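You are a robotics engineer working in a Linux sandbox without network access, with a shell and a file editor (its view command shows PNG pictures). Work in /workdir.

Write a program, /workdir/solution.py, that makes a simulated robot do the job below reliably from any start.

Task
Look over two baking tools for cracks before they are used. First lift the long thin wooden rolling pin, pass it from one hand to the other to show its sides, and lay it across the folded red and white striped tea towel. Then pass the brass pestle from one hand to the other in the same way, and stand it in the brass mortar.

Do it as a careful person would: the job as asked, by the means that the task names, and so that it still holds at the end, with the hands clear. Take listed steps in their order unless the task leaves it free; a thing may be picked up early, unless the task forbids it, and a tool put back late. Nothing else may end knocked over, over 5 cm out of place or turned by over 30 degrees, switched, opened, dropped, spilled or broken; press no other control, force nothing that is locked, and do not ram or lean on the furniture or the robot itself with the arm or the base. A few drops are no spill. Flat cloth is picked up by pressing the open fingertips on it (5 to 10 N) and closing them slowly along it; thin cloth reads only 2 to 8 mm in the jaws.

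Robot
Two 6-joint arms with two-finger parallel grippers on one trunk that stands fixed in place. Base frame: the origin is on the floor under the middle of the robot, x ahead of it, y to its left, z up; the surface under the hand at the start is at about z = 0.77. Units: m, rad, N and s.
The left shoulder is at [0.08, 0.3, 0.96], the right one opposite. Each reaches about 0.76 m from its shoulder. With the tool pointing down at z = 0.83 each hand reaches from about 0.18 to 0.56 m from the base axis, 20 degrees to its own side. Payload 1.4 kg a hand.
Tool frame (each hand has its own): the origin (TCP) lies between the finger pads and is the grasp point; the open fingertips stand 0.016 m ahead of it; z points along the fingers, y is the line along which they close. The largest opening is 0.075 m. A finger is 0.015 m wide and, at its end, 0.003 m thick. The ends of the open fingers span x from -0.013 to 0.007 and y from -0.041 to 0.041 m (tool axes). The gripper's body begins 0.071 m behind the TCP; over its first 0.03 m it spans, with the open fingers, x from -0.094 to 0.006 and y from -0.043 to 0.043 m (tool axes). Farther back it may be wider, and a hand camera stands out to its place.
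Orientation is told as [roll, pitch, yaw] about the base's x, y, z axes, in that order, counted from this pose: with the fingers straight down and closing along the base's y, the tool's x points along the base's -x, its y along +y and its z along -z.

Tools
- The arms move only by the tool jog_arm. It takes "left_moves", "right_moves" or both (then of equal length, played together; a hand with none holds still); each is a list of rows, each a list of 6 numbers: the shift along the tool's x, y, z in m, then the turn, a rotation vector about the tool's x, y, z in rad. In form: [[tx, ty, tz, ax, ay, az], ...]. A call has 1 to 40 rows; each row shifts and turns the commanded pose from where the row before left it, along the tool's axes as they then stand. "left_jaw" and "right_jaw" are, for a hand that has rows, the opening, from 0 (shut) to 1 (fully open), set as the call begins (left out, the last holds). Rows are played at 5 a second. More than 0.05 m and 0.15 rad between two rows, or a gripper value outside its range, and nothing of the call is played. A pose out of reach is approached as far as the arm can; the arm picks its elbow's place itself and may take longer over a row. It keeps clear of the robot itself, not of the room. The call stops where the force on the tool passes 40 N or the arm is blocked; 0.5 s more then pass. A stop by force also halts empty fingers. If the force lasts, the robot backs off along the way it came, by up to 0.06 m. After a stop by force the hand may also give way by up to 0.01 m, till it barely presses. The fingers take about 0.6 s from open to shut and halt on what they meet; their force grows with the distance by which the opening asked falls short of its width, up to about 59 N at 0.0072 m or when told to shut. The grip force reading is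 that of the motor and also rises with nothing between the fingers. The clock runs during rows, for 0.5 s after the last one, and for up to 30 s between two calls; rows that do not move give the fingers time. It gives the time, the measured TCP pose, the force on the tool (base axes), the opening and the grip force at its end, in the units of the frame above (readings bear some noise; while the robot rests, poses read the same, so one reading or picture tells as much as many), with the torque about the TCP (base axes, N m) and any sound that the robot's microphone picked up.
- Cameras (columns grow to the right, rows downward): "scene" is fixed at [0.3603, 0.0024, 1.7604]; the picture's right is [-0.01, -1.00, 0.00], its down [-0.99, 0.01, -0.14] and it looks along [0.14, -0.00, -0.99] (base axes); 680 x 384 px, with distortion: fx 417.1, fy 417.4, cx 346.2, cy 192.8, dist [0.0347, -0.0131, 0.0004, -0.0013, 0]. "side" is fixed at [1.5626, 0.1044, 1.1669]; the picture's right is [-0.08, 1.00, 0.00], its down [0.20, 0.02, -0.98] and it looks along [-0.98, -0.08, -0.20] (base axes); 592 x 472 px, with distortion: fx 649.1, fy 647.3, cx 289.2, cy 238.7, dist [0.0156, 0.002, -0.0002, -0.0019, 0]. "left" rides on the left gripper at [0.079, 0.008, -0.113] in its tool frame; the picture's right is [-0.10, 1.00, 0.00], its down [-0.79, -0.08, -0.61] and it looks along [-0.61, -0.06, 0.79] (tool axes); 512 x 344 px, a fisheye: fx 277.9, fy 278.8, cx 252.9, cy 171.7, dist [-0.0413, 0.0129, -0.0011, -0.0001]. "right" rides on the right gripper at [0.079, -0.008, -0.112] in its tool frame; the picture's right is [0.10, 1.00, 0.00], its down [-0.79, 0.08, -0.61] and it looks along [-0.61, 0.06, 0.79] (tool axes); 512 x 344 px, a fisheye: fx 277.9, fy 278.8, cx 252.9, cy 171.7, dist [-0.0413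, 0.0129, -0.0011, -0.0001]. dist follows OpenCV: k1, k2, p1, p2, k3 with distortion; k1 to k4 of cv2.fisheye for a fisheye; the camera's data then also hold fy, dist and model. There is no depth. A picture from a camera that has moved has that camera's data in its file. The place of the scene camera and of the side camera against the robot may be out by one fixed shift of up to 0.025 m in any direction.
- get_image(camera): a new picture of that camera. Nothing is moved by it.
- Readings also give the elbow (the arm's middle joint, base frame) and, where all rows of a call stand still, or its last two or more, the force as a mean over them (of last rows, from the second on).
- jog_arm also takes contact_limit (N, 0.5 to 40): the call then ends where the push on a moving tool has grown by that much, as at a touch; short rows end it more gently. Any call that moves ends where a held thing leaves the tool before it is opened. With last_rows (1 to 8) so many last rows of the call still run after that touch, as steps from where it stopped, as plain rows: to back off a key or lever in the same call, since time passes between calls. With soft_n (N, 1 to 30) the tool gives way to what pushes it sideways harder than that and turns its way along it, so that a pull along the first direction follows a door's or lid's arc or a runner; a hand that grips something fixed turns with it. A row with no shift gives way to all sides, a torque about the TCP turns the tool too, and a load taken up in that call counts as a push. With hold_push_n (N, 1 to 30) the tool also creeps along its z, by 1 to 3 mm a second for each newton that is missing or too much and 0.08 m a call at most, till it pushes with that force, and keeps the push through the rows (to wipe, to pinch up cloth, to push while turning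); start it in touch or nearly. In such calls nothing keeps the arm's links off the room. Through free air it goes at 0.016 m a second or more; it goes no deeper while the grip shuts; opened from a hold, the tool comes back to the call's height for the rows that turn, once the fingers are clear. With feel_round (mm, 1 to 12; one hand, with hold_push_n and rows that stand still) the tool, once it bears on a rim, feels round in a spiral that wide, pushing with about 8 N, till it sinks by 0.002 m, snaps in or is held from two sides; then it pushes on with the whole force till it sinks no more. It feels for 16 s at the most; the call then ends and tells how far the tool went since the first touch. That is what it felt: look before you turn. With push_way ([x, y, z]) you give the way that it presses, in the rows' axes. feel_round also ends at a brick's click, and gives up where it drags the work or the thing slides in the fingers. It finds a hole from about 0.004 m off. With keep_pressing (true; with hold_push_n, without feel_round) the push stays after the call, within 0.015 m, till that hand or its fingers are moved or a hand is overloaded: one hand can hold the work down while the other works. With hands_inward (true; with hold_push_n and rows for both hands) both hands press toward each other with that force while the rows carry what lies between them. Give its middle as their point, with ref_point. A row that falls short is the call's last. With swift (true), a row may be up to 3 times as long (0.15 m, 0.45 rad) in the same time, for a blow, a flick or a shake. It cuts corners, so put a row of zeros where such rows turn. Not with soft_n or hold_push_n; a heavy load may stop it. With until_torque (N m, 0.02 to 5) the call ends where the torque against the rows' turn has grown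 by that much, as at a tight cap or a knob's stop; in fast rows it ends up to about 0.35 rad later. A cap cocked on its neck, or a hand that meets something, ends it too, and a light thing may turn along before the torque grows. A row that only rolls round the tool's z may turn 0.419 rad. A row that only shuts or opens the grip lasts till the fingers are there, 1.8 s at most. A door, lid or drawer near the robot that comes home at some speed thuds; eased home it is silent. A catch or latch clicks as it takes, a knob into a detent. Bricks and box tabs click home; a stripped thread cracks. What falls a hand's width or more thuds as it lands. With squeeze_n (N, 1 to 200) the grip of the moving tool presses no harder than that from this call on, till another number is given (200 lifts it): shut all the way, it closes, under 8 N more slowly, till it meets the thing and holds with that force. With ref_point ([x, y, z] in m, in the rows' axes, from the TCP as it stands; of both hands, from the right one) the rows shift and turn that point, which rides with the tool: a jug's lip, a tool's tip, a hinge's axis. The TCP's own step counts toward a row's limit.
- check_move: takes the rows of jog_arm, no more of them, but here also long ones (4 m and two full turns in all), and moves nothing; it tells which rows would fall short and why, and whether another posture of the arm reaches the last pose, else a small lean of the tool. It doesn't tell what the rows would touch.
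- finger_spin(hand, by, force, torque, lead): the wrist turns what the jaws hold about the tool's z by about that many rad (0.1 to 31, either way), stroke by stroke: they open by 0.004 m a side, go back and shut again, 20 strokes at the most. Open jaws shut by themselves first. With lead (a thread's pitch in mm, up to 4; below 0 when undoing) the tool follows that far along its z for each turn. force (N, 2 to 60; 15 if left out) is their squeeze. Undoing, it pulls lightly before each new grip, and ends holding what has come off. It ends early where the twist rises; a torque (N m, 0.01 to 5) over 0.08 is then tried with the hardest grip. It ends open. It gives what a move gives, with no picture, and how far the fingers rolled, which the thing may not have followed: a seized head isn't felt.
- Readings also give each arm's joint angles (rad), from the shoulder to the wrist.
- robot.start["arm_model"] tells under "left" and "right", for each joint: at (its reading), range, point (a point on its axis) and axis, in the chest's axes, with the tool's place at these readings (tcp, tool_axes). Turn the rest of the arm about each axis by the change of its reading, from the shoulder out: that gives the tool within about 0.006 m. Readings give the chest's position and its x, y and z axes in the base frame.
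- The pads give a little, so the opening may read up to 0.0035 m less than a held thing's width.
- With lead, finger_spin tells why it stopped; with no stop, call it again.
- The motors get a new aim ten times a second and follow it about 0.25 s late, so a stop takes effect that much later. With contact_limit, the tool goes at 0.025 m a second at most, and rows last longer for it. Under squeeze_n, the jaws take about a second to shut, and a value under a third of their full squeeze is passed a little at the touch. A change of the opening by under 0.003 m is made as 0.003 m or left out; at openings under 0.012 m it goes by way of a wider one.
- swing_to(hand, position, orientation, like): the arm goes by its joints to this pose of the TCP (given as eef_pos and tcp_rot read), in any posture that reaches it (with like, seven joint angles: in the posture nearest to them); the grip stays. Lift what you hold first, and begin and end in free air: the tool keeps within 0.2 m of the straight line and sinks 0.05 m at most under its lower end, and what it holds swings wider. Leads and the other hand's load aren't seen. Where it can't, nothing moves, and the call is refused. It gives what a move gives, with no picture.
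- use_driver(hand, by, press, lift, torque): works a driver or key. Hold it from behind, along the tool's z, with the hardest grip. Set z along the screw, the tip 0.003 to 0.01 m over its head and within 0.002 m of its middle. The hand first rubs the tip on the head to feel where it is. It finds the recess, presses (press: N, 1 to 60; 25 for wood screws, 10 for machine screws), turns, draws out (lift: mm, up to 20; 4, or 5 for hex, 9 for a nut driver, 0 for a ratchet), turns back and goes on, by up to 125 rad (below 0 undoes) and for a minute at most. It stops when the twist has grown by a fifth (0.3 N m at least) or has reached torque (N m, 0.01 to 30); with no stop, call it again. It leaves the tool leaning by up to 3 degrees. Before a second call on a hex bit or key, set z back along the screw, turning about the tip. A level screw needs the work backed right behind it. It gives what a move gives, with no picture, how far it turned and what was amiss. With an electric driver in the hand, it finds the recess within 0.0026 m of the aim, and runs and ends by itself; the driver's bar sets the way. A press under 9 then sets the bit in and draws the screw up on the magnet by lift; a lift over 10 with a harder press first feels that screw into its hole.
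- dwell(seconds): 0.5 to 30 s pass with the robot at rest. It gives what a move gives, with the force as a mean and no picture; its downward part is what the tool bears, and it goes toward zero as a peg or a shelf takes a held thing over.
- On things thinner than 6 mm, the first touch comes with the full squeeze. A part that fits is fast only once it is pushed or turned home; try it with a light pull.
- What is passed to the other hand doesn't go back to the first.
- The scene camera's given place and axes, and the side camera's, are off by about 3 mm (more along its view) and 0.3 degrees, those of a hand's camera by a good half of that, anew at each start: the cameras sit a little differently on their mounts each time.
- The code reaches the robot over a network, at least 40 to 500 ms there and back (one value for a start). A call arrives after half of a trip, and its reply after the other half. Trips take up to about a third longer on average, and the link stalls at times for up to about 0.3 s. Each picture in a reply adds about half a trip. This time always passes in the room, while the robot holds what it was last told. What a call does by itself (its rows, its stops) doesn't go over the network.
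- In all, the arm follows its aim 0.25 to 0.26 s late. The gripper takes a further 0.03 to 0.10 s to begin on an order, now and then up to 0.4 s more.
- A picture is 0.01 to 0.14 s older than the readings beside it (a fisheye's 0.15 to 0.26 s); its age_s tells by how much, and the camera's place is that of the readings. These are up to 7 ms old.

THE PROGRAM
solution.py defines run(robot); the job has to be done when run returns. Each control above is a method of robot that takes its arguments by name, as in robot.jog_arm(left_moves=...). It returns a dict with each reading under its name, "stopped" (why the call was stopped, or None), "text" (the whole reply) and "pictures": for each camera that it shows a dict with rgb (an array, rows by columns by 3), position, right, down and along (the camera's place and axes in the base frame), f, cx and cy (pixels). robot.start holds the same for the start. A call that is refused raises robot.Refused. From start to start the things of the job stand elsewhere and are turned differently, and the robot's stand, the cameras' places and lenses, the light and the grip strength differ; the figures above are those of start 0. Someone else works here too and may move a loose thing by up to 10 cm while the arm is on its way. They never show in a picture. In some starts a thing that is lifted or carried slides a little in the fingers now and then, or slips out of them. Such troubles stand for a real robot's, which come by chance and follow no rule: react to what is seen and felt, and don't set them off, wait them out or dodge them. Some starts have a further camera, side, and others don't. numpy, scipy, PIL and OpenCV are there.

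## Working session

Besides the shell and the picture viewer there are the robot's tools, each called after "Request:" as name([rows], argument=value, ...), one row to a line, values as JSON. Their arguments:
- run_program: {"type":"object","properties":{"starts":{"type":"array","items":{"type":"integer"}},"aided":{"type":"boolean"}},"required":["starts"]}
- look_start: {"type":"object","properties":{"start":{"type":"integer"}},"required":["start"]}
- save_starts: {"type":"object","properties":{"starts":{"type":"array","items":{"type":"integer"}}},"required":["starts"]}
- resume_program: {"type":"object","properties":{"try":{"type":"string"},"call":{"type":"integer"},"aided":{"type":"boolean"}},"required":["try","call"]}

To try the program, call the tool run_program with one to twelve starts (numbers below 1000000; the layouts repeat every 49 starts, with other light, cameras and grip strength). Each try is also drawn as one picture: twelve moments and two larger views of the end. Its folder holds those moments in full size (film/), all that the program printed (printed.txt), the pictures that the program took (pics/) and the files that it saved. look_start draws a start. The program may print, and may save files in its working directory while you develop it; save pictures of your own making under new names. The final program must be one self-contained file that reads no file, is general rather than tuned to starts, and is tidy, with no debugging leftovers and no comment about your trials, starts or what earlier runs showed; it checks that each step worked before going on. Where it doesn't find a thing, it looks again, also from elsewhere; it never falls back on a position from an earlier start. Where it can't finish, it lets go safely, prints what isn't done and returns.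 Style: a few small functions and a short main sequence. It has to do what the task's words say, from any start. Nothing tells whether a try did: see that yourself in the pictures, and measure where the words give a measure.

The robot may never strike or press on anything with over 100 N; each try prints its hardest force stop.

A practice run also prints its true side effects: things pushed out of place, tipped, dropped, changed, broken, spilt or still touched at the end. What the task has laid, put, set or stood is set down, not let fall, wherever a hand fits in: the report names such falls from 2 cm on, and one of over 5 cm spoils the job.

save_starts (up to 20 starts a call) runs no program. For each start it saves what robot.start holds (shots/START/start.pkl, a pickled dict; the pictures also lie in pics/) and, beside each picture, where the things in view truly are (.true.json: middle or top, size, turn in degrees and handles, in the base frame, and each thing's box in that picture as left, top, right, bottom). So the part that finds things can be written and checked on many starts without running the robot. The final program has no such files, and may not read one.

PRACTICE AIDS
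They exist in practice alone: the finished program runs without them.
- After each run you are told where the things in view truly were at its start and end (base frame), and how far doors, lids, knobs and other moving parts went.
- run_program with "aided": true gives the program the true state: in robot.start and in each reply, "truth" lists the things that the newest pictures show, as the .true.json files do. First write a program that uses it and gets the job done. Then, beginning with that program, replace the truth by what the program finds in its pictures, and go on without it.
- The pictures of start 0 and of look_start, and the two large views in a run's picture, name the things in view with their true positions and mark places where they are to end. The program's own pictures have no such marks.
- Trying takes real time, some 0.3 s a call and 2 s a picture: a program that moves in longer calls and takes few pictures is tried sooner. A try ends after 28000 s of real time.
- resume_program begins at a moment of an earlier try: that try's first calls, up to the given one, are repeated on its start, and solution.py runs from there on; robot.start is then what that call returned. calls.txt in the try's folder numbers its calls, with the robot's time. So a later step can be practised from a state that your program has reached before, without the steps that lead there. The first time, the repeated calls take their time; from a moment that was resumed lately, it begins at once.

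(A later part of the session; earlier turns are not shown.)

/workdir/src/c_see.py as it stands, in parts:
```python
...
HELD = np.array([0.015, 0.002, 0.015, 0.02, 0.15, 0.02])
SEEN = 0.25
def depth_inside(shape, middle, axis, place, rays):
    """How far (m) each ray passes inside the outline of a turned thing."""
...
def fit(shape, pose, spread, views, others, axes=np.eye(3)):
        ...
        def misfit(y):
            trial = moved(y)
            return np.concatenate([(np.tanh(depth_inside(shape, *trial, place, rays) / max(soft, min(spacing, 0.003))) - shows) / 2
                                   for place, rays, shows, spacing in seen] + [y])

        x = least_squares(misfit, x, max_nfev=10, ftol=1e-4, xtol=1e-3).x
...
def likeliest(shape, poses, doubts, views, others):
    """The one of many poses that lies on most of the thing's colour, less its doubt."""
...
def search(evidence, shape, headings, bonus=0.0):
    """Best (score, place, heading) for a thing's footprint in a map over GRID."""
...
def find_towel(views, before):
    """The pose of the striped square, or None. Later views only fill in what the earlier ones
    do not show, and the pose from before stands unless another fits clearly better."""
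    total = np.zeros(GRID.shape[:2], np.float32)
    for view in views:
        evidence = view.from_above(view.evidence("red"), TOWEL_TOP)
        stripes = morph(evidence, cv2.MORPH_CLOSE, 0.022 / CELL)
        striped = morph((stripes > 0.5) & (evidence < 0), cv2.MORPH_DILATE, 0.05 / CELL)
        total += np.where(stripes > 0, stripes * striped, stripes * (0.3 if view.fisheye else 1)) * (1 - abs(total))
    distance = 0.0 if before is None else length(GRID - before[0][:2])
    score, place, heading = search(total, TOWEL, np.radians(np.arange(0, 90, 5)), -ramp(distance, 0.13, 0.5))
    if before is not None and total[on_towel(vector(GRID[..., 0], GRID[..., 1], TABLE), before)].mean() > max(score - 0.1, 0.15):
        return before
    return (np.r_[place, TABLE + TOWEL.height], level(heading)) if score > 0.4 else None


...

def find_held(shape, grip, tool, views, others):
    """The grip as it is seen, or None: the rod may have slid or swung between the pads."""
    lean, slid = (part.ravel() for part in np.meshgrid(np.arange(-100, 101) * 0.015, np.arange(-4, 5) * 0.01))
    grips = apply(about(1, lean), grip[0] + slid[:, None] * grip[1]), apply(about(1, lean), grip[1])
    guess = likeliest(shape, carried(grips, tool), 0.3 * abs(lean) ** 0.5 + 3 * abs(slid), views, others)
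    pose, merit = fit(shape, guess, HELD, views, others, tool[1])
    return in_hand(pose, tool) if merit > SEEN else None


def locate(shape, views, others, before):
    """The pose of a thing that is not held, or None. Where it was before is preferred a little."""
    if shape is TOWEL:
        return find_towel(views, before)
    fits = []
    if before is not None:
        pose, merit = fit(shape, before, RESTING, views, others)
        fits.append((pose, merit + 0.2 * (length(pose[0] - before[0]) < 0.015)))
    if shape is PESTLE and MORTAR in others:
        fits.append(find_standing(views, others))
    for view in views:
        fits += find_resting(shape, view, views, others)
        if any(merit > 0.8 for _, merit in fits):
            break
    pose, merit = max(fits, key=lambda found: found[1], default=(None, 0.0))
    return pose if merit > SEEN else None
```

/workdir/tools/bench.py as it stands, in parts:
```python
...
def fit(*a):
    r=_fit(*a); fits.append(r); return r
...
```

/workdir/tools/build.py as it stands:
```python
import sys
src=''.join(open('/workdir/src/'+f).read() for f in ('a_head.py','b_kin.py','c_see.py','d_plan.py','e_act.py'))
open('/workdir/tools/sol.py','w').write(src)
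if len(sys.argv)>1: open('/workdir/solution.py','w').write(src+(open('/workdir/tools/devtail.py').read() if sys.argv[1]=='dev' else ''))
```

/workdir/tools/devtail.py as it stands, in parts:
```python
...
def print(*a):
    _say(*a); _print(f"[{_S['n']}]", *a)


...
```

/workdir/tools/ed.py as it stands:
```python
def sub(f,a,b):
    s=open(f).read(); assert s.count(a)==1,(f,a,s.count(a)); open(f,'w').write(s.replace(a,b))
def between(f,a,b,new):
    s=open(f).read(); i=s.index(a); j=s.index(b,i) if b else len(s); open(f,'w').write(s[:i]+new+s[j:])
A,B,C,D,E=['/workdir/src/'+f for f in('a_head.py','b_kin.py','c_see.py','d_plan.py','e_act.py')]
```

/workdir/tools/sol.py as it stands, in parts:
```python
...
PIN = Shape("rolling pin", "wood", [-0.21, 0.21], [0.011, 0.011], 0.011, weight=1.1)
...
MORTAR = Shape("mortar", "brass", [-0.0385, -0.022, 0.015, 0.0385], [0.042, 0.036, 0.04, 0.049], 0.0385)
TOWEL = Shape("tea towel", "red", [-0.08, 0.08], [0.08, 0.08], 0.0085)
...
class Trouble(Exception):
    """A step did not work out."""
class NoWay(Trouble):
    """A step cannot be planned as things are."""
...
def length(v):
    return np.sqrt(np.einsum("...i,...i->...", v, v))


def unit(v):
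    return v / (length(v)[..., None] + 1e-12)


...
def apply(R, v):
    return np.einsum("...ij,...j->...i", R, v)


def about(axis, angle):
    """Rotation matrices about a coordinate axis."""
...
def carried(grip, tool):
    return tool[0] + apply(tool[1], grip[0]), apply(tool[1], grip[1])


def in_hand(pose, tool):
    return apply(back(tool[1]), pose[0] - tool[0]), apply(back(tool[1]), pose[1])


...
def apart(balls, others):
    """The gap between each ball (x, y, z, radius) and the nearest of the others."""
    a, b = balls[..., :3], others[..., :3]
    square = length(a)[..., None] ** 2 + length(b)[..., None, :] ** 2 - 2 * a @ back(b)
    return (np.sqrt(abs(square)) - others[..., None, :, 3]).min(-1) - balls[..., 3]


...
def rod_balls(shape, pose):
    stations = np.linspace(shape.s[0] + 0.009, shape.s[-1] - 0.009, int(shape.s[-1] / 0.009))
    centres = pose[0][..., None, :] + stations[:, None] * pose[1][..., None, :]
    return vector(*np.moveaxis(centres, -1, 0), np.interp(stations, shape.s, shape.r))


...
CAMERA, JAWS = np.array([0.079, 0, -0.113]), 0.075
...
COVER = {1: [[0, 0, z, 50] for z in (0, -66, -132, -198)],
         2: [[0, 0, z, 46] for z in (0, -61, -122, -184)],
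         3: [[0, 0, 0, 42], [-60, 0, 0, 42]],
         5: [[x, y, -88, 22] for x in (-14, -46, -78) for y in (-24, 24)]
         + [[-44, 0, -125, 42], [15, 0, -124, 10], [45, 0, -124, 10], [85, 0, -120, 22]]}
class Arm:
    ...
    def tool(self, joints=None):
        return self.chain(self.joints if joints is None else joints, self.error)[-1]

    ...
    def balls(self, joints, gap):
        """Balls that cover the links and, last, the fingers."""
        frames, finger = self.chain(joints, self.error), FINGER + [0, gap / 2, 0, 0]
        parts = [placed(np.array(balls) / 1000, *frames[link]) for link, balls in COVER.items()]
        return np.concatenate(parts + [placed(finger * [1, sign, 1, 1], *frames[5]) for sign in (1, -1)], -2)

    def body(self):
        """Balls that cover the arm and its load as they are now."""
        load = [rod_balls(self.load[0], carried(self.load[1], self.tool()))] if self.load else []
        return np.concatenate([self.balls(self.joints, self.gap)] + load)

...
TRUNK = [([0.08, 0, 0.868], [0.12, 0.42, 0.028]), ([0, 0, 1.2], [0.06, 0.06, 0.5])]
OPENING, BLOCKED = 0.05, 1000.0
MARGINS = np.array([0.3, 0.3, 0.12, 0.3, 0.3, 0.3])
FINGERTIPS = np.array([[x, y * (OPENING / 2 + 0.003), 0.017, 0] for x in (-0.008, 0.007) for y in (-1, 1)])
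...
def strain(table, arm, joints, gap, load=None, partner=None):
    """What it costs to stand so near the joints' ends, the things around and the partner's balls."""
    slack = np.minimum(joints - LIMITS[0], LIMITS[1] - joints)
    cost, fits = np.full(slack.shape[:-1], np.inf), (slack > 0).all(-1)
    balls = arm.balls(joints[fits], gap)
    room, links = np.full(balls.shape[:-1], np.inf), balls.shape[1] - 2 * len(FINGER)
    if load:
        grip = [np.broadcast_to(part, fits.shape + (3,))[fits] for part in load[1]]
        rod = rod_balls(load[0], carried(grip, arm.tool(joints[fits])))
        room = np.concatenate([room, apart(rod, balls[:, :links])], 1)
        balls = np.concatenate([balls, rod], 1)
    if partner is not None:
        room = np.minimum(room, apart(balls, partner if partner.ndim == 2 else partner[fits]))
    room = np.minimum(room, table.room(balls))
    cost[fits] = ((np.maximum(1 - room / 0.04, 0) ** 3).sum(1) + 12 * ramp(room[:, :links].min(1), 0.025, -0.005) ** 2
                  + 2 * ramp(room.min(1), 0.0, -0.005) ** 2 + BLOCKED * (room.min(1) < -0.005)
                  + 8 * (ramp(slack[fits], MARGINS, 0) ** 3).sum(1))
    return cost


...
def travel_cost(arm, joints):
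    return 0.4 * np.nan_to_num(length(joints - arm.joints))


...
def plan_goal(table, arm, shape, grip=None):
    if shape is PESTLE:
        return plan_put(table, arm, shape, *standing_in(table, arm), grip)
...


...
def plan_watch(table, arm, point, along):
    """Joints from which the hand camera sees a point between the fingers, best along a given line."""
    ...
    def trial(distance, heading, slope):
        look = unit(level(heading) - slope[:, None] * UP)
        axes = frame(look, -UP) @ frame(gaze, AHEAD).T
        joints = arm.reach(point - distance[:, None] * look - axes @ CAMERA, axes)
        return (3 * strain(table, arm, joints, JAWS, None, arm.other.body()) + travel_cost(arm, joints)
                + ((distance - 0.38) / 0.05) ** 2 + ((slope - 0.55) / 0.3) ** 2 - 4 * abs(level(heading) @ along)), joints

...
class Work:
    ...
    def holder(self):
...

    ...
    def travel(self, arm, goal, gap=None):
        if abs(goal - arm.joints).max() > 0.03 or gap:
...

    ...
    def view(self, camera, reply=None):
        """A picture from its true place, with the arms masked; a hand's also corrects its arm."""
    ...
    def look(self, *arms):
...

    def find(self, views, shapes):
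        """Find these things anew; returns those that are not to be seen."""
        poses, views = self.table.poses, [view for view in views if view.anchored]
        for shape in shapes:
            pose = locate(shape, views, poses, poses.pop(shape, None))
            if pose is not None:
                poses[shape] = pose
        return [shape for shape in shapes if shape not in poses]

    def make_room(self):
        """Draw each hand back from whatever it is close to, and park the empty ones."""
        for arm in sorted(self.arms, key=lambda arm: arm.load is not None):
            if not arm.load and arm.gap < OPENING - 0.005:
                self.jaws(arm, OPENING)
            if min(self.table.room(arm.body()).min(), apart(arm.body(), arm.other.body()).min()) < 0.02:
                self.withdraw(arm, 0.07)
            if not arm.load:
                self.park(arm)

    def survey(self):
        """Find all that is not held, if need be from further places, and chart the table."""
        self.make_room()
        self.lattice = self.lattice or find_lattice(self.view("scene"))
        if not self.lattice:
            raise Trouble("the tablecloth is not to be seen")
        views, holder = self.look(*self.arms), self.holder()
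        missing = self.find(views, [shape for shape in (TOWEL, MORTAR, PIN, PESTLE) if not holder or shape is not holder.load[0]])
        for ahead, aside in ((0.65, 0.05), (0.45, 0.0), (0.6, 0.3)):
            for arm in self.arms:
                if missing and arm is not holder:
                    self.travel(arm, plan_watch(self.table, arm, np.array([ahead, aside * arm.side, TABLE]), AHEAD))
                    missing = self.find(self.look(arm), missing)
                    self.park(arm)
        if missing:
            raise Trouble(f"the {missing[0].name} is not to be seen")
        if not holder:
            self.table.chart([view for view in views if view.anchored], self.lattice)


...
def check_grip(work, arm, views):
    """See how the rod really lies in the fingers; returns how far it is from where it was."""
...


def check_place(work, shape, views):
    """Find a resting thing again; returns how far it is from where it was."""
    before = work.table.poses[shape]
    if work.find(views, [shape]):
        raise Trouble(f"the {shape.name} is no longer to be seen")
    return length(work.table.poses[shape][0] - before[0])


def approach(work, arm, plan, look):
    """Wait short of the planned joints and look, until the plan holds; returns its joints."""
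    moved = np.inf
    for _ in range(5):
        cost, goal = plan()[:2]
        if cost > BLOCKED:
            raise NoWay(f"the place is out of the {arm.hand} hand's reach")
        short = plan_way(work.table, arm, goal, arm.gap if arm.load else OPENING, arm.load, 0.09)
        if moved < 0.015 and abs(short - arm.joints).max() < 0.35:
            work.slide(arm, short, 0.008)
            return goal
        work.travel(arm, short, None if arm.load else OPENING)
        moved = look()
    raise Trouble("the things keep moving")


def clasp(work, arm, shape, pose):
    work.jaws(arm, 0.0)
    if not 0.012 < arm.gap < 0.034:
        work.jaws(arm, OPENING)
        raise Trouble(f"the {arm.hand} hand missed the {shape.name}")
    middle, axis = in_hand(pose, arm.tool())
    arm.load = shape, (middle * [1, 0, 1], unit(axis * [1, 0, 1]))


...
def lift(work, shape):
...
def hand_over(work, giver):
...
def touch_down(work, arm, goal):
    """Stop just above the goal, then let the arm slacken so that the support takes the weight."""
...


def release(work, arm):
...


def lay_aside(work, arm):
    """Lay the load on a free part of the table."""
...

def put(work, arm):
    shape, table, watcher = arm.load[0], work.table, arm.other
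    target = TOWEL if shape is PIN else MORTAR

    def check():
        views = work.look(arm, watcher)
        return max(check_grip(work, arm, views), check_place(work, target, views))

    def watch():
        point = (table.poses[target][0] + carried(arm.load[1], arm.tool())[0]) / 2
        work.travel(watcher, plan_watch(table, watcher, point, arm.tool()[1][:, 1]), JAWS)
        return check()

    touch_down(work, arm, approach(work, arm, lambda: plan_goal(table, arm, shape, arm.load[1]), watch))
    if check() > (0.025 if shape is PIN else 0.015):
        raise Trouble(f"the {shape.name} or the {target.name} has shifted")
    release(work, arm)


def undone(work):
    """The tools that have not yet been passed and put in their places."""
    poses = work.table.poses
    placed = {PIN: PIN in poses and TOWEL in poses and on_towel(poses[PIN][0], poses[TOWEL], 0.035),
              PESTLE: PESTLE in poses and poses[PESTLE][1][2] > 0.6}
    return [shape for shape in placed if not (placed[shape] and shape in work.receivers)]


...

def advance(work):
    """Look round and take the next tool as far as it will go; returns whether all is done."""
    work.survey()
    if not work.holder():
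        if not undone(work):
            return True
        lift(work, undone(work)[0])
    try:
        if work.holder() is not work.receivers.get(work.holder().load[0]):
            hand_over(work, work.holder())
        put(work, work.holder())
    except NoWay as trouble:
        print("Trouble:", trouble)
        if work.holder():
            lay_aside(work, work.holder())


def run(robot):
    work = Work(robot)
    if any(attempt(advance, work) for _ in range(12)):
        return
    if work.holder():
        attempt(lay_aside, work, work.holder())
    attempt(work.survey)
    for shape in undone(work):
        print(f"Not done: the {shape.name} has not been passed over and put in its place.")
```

View /workdir/view/o1.png

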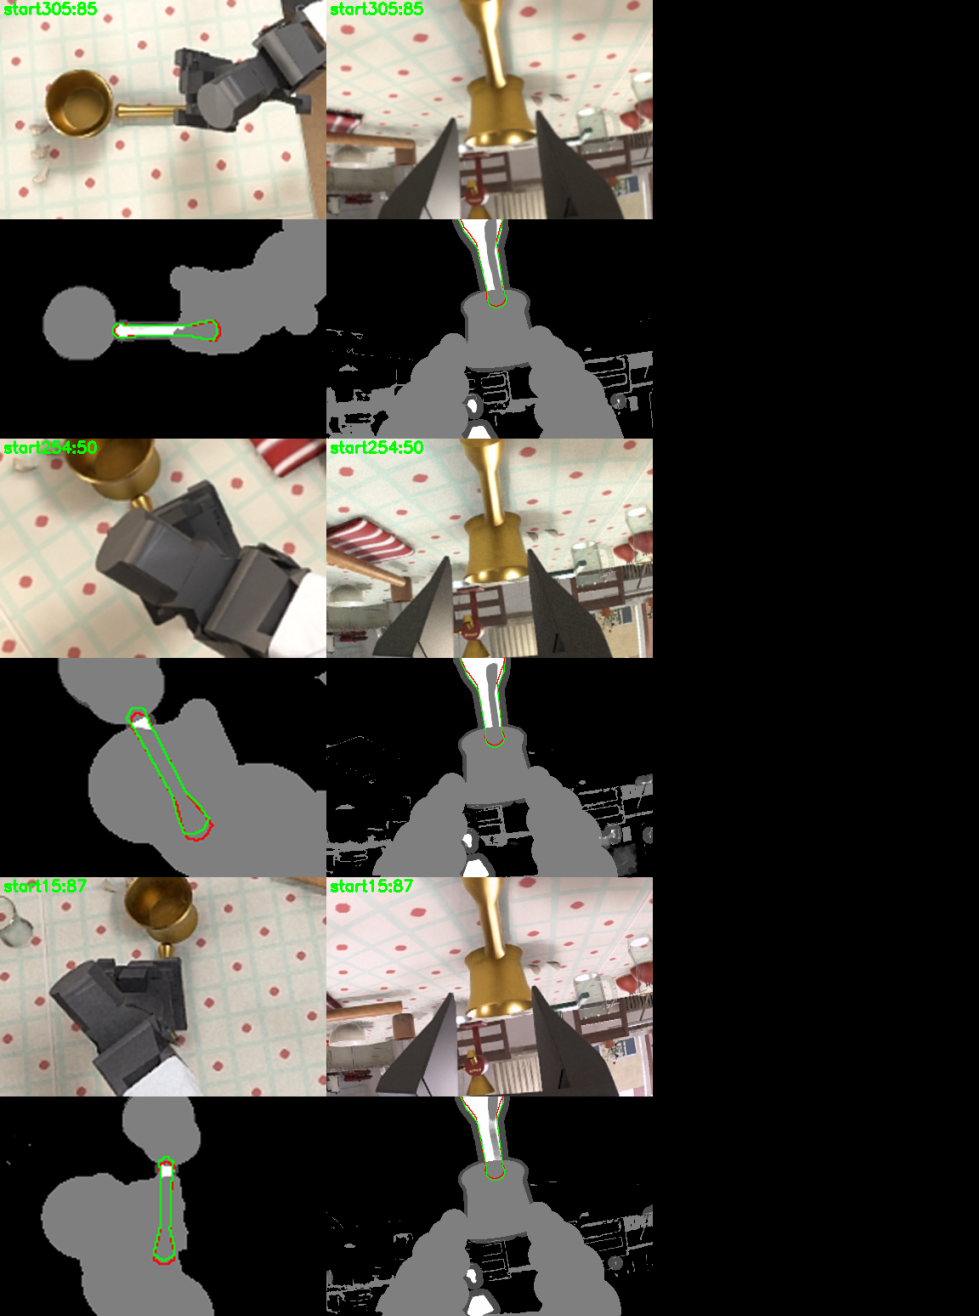

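View /workdir/view/o2.png

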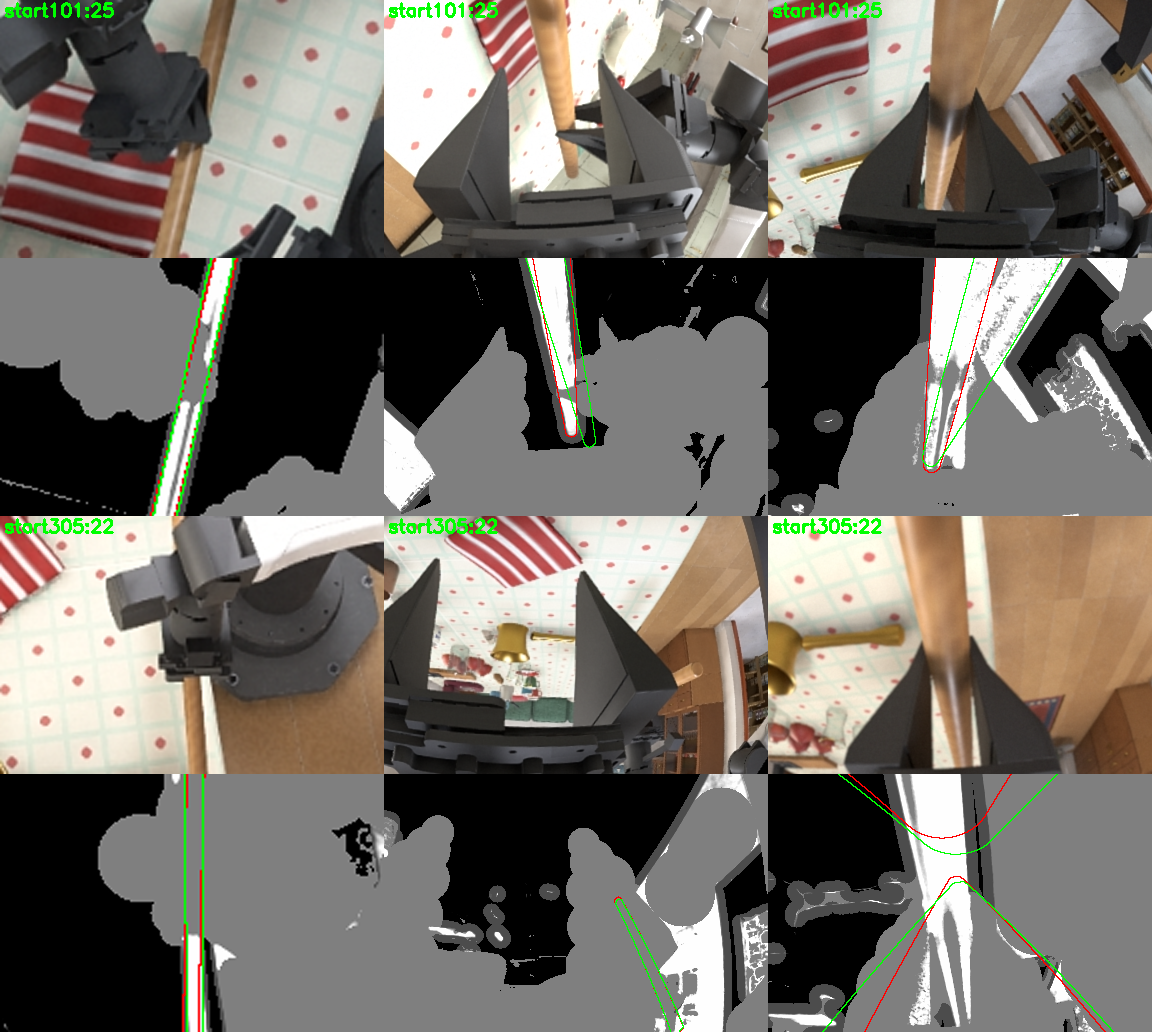

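```bash
cd /workdir && export OMP_NUM_THREADS=1 && PYTHONPATH=tools python - <<'E'
from ed import *
sub(C,'''            return np.concatenate([(np.tanh(depth_inside(shape, *trial, place, rays) / max(soft, min(spacing, 0.003))) - shows) / 2
                                   for place, rays, shows, spacing in seen] + [y])
''','''            return np.concatenate([(np.tanh(depth_inside(shape, *trial, place, rays) / max(soft, min(spacing, 0.003))) - shows)
                                   * min(spacing / 0.006, 0.4) for place, rays, shows, spacing in seen] + [y])
''')
E
cp /tmp/b1.txt /tmp/a1.txt; cp /tmp/b2.txt /tmp/a2.txt
cat > /tmp/cmp.py <<'E'
import re,sys,numpy as np
def load(fs):
    d={}
    for f in fs:
        for l in open(f):
            p=l.split('|'); k=tuple(p[0].split()[:2])
            for q in p[1:]:
                w=q.split(); name=' '.join(w[:2]) if w[0]=='held' else w[0]
                if name=='pes' : name+=p[0].split()[2][:2]
                m=re.search(r' e(\d+)',q); d[k+(name,)]=int(m.group(1)) if m else 98
    return d
a,b=load(['/tmp/a1.txt','/tmp/a2.txt']),load(['/tmp/b1.txt','/tmp/b2.txt'])
for n in sorted({k[2] for k in a}):
    ks=[k for k in a if k[2]==n and k in b]; x=np.array([[a[k],b[k]] for k in ks])
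    print(n,len(ks),'mean',x.clip(0,25).mean(0).round(1),'>10:',(x>10).sum(0),[(k[0][4:],k[1],a[k],b[k]) for k in ks if b[k]>12])
E
python tools/build.py; (python tools/bench.py 013_start6 013_start101 013_start203 013_start254 013_start37 012_start15 012_start19 > /tmp/b1.txt 2>&1 &) ; python tools/bench.py 013_start305 013_start356 012_start25 012_start27 012_start34 012_start6 > /tmp/b2.txt 2>&1; sleep 25; python /tmp/cmp.py
```

```text
held pes 52 mean [7.1 5.1] >10: [11  5] [('start15', '124', 99, 99), ('start6', '78', 14, 15)]
held rol 61 mean [3.5 3.9] >10: [2 2] [('start305', '22', 11, 26), ('start305', '30', 8, 39)]
mor 94 mean [1.1 1. ] >10: [0 0] []
mormoved 48 mean [1.4 1.3] >10: [0 0] []
pesmoved 18 mean [ 9.7 10.2] >10: [7 7] [('start203', '58', 4, 16), ('start254', '50', 12, 14), ('start37', '53', 98, 98), ('start37', '101', 98, 98), ('start15', '87', 13, 14), ('start305', '85', 52, 83), ('start25', '49', 98, 98)]
pesv2 18 mean [4.5 4.1] >10: [2 1] []
pesv3 42 mean [4.7 4.4] >10: [4 2] [('start25', '90', 13, 13), ('start6', '122', 14, 14)]
rol 58 mean [2.3 2.3] >10: [0 0] []
rolmoved 16 mean [2.1 2.1] >10: [0 0] []
```

```bash
cd /workdir && export OMP_NUM_THREADS=1 && python tools/ev.py pin 013_start305:17 013_start305:22 013_start305:30; grep "start305 \(17\|22\|30\)" /tmp/b2.txt; grep -v "plan_route\|register" runs/013_start305/dev.txt | cut -c1-170 | sed -n 10,32p
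```

```text
013_start305:17 [np.float64(0.73)] [459.9  46.7 891.7] [0.47, 0.053, 0.889]
013_start305:22 [np.float64(0.33)] [456.1  53.8 954. ] [0.452, 0.041, 0.956]
013_start305:30 [np.float64(0.47)] [450.4  43.  993.4] [0.452, 0.04, 0.957]
013_start305 17 v3a3 | held rol m0.73 e4 prior3 1.0s
013_start305 22 v3a3 | held rol m0.33 e26 prior12 BAD 1.0s
013_start305 30 v3a3 | held rol m0.47 e39 prior7 BAD 1.1s
[ 10  25.4] find rol[467  53 779]h40 s-0.1 err[ 2.8  1.  -1.7] tilt0
[ 10  25.4] check_place 1.7 rol[467  53 779]h40 s-0.1 err[ 2.8  1.  -1.7] tilt0
[ 10  25.4] plan_take left 3.5
[ 11  28.9] slide left miss[1.1 0.7 0.8][-0.2 -0.2  0.1] F[-6.   3.3 -0.3]
[ 12  31.6] slide left miss[-0.6  2.2 -0.4][0.1 0.  0.3] F[-0.4 -0.6  2.6]
[ 13  33.5] clasp left gap21.0 st-2 ln18.2 w1 off[2.3 0.  7.1] rol[467  54 779]h40 s-0.1 err[ 3.3  0.6 -1.7] tilt0
[ 14  37.6] slide left miss[ 0.2  0.4 -0.7][-0.   0.1 -0.2] F[-2.3  1.5 -2.4]
[ 17  37.6] fit rol m0.70
[ 17  37.6] check_grip left gap21.0 st-14 ln65.6 w1 off[7.1 6.4 3.4] rol[457  51 879]h40 s-47.6 err[-0.7  5.5 -9.8] tilt0
[ 17  37.6] plan_goal right 14.2 st116 ln14.5 w1 off[0. 0. 0.]
[ 17  37.6] Trouble: the hands cannot meet at the rolling pin
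[ 19  46.9] slide left miss[ 2.1 -1.9 -0.1][-0.5 -0.5 -0.2] F[-4.5  3.4 -4.6]
[ 22  46.9] fit rol m0.71
[ 22  46.9] check_grip left gap21.0 st-6 ln64.7 w1 off[7.  6.7 3.4] rol[435  37 951]h40 s-46.6 err[-4.   3.1 -4.6] tilt1
[ 22  46.9] Trouble: the place is out of the left hand's reach
[ 26  51.4] find mor[729 -83 807] err[ 0.4 -0.3 -0.6] tilt0 | tea[ 465 -283  778]h75 s0.0 err[3.7 5.6 0.5] tilt0 | pes[655  20 783]h-53 s-0.2 err[ 2.8 -1.1 -1.1] tilt91
[ 26  51.4] plan_goal right 14.2 st110 ln15.0 w1 off[0. 0. 0.]
[ 26  51.4] Trouble: the hands cannot meet at the rolling pin
[ 30  57.2] fit rol m0.88
[ 30  57.2] check_grip left gap21.0 st-2 ln31.7 w1 off[10.5  1.6 17. ] rol[438  32 942]h41 s-13.5 err[ -1.3  -1.  -14.8] tilt1
[ 32  71.3] slide left miss[ 0.2  1.8 -1.9][0.1 0.3 0.2] F[ 0.9  0.6 -1.4]
[ 33  74.2] slide left miss[-1.4  2.6  0.5][0.3 0.3 0. ] F[-1.1  1.5  0. ]
[ 34  76.3] touch_down miss[-0.6  2.2 -1.3] F[-2.4  1.3  2.4] left gap21.1 st-2 ln31.7 w1 off[10.5  1.6 17. ] rol[487  21 788]h-65 s2.2 err[  5.6   3.1 -16.7] tilt15
```

View /workdir/view/out.png

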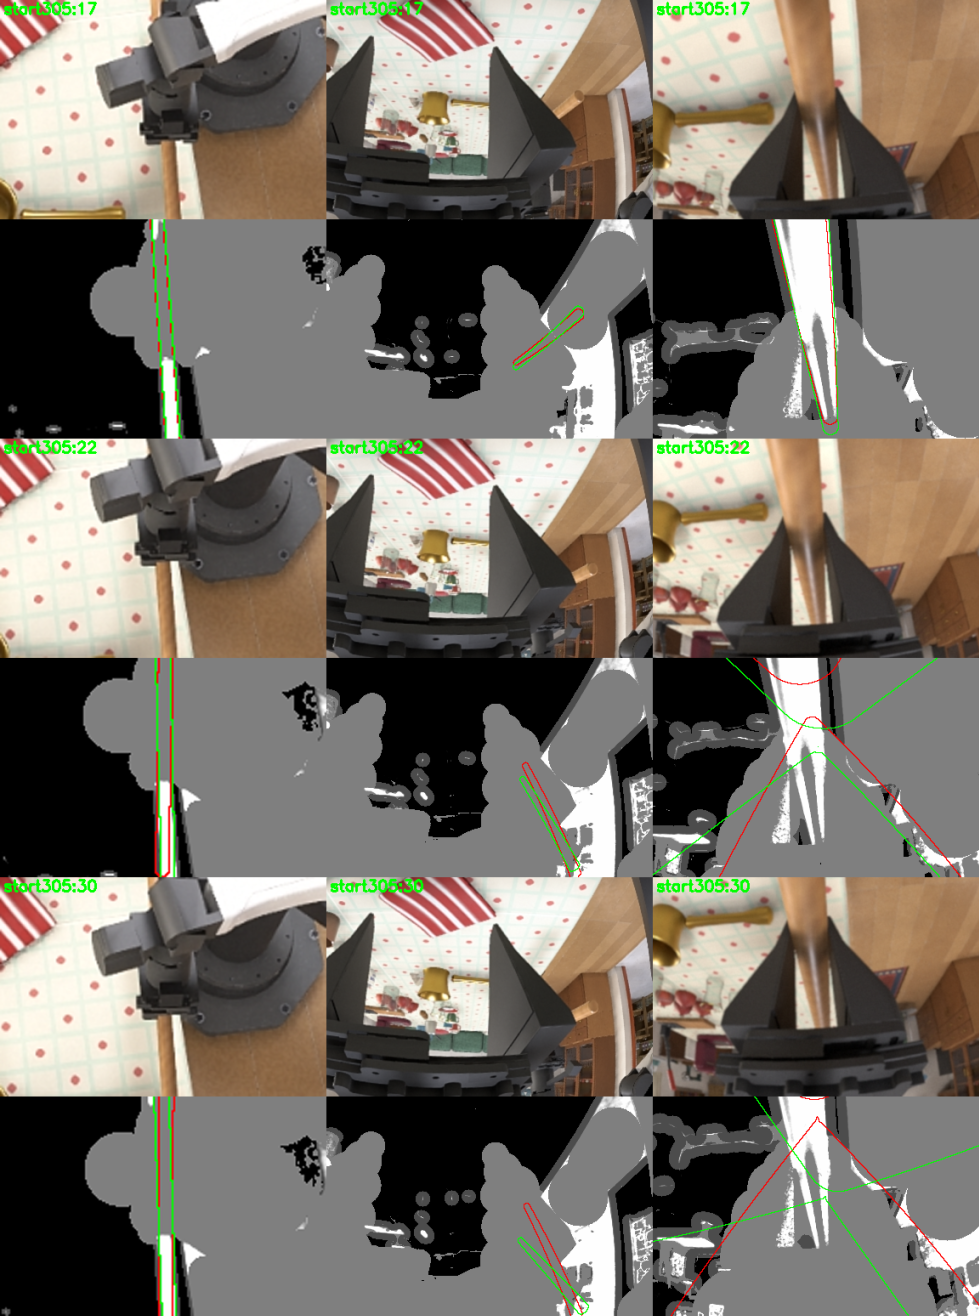

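```bash
cd /workdir && export OMP_NUM_THREADS=1 && PYTHONPATH=tools python - <<'E'
from ed import *
between(C,'def find_held(','def locate(','''def between_pads(grip):
    """The nearest grip that the pads allow."""
    middle, axis = grip[0] * [1, 0, 1], unit(grip[1] * [1, 0, 1])
    aside = middle - (middle @ axis) * axis
    return middle - aside * (1 - 0.008 / max(length(aside), 0.008)), axis


def find_held(shape, grip, tool, views, others):
    """The grip as it is seen, or None: the rod may have slid or swung between the pads."""
    lean, slid = (part.ravel() for part in np.meshgrid(np.arange(-100, 101) * 0.015, np.arange(-4, 5) * 0.01))
    middle, axis = between_pads(grip)
    grips = apply(about(1, lean), middle + slid[:, None] * axis), apply(about(1, lean), axis)
    in_the_way = apart(rod_balls(shape, grips), np.array(COVER[5]) / 1000).min(1) < -0.005
    guess = likeliest(shape, carried(grips, tool), 0.3 * abs(lean) ** 0.5 + 3 * abs(slid) + in_the_way, views, others)
    pose, merit = fit(shape, guess, HELD, views, others, tool[1])
    return in_hand(pose, tool) if merit > SEEN else None


''')
sub(C,'''.mean() > max(score - 0.1, 0.15):''','''.mean() > max(score - 0.1, 0.05):''')
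sub(E,'''    middle, axis = in_hand(pose, arm.tool())
    arm.load = shape, (middle * [1, 0, 1], unit(axis * [1, 0, 1]))
''','''    arm.load = shape, between_pads(in_hand(pose, arm.tool()))
''')
between(E,'    def find(self','    def make_room','''    def find(self, views, shapes):
        """Find these things anew; returns those that are not to be seen."""
        poses, views, missing = self.table.poses, [view for view in views if view.anchored], []
        for shape in shapes:
            pose = locate(shape, views, poses, poses.get(shape))
            if pose is None:
                missing.append(shape)
            else:
                poses[shape] = pose
        return missing

''')
sub(E,'''            raise Trouble(f"the {missing[0].name} is not to be seen")''','''            raise NoWay(f"the {missing[0].name} is not to be seen")''')
between(E,'def check_place(','def approach(','''def check_place(work, shape, views):
    """See that a resting thing is still in its place; returns how far it is off."""
    poses, before = work.table.poses, work.table.poses[shape]
    if work.find(views, [shape]) or length(poses[shape][0] - before[0]) > 0.025:
        raise Trouble(f"the {shape.name} is no longer where it was")
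    return length(poses[shape][0] - before[0])


''')
between(E,'def put(','def undone(','''def put(work, arm):
    shape, table, watcher = arm.load[0], work.table, arm.other
    target = TOWEL if shape is PIN else MORTAR

    def watch():
        point = (table.poses[target][0] + carried(arm.load[1], arm.tool())[0]) / 2
        work.travel(watcher, plan_watch(table, watcher, point, arm.tool()[1][:, 1]), JAWS)
        views = work.look(arm, watcher)
        return max(check_grip(work, arm, views), check_place(work, target, views))

    touch_down(work, arm, approach(work, arm, lambda: plan_goal(table, arm, shape, arm.load[1]), watch))
    check_place(work, target, work.look(watcher))
    release(work, arm)


''')
between(E,'def advance(','def run(','''def advance(work):
    """Look round and take the next tool as far as it will go; returns whether all is done."""
    try:
        work.survey()
        if not work.holder():
            if not undone(work):
                return True
            lift(work, undone(work)[0])
        if work.holder() is not work.receivers.get(work.holder().load[0]):
            hand_over(work, work.holder())
        put(work, work.holder())
    except NoWay as trouble:
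        print("Trouble:", trouble)
        if work.holder():
            lay_aside(work, work.holder())


''')
sub(D,'''        room = np.minimum(room, apart(balls, partner if partner.ndim == 2 else partner[fits]))
''','''        berth = 0.03 * (np.arange(balls.shape[1]) < ARM_BALLS)
        room = np.minimum(room, apart(balls, partner if partner.ndim == 2 else partner[fits]) - berth)
''')
sub(D,'''OPENING, BLOCKED = 0.05, 1000.0
''','''OPENING, BLOCKED, ARM_BALLS = 0.05, 1000.0, 10
''')
sub(D,'''        return (3 * strain(table, arm, joints, JAWS, None, arm.other.body()) + travel_cost(arm, joints)''','''        return (3 * strain(table, arm, joints, JAWS, None, arm.other.body() + [0, 0, 0, 0.04]) + travel_cost(arm, joints)''')
E
python tools/build.py; python tools/bench.py 013_start305 | cut -c1-120 | head -8; cat tools/t_plan.py
```

```text
013_start305 7 v3a2 | mor 2.33/-9.00 e0 | rol 1.27/-9.00 e3 | pes 1.36/-0.77 e2 2.3s
013_start305 10 v2a2 | rol 0.84/-9.00 e2 | rolmoved 0.84/0.59 e3 2.8s
013_start305 17 v3a3 | held rol m0.73 e4 prior3 0.6s
013_start305 22 v3a3 | held rol m0.87 e3 prior12 0.6s
013_start305 30 v3a3 | held rol m0.88 e4 prior7 0.7s
013_start305 41 v3a2 | mor 2.32/-9.00 e0 | rol 0.92/-9.00 e4 | pes 1.34/-0.80 e3 2.4s
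013_start305 44 v2a2 | rol 0.65/-9.00 e3 | rolmoved 0.65/-2.80 e3 4.1s
013_start305 51 v3a3 | held rol m0.84 e4 prior7 0.6s
import sys,time,pickle; sys.path.insert(0,'tools')
from lib import load
from sol import *
np.set_printoptions(precision=2,suppress=True,linewidth=200)
SH={s.name:s for s in (PIN,PESTLE,MORTAR,TOWEL)}
def setup(s):
    d=pickle.load(open(f'shots/{s}/table.pkl','rb')); st=load(s)
    T=Table(); T.poses={SH[k]:v for k,v in d['poses'].items()}; T.clutter=d['true']; T.edge=d['edge']
    L,R=Arm('left',st),Arm('right',st); L.other,R.other=R,L
    for a,e in zip((L,R),d['err']): a.joints=PARKED*[a.side,1,1,1,a.side,a.side]; a.error=e
    return T,L,R
def desc(g):
    m,a=g; st=-(m@a); return f"st{st*1000:.0f} ln{np.degrees(np.arcsin(abs(a[2])*np.sign(-a[0]*a[2]))):.0f} w{-np.sign(a[0]):.0f}"
def room(T,a,q,gap,load=None,partner=None):
    b=a.balls(q,gap); r=T.room(b)
    return r[:-2*len(FINGER)].min()*1000, np.minimum(q-LIMITS[0],LIMITS[1]-q).min()
if __name__=='__main__':
  for s in map(int,sys.argv[1:]):
    T,L,R=setup(s)
    for sh in (PIN,PESTLE):
        t0=time.time()
        for a in (L,R): a.joints=PARKED*[a.side,1,1,1,a.side,a.side]; a.load=None; a.gap=.075
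        take={a:plan_take(T,a,sh,*LIFTING_GRIPS[sh]) for a in (L,R)}; pose=T.poses.pop(sh)
        goal={a:plan_goal(T,a,sh) for a in (L,R)}
        g=min((L,R),key=lambda a:take[a][0]+goal[a.other][0]); k=g.other
        o=f"{s:2d} {sh.name[:3]} take {take[L][0]:.0f}/{take[R][0]:.0f} goal {goal[L][0]:.0f}/{goal[R][0]:.0f} {g.hand[0]}"
        try:
            g.joints=take[g][1]; grip=in_hand(pose,g.tool()); g.gap=.02
            if sh is PIN and grip[0]@grip[1]<0: grip=grip[0],-grip[1]
            g.load=sh,grip; o+=' | '+desc(grip)+' r%.0f sl%.2f'%room(T,g,g.joints,OPENING)
            g.joints=plan_way(T,g,g.joints,g.gap,g.load,0.11)
            c,q,grip2=goal[k]; o+=' | '+desc(grip2)+' r%.0f sl%.2f'%room(T,k,q,OPENING)
            gv,tk=plan_meeting(T,g,grip2); p,ax=carried(grip,g.tool(gv))
            o+=f" | meet {p} {ax} gap{apart(g.balls(gv,.02),k.balls(tk,OPENING)).min()*1000:.0f} sl{room(T,g,gv,.02)[1]:.2f},{room(T,k,tk,.02)[1]:.2f}"
            plan_route(T,g,gv); g.joints=gv; g.load=None; k.joints=tk; k.load=sh,grip2; k.gap=.02; g.gap=OPENING
            g.joints=plan_way(T,g,g.joints,g.gap,None,0.08); pk=PARKED*[g.side,1,1,1,g.side,g.side]; plan_route(T,g,pk); g.joints=pk
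            sq=plan_way(T,k,q,.02,k.load,.09); plan_route(T,k,sq)
            T.poses[sh]=carried(grip2,k.tool(q)); o+=f" | put{T.poses[sh][0]-T.poses[TOWEL if sh is PIN else MORTAR][0]}{T.poses[sh][1]}"
        except Trouble as e: o+=' TROUBLE '+str(e)
        print(o,f'{time.time()-t0:.0f}s',flush=True)
```

```bash
cd /workdir && python tools/build.py dev && rm -rf src_014 && cp -r src src_014
```

```text
(no output)
```

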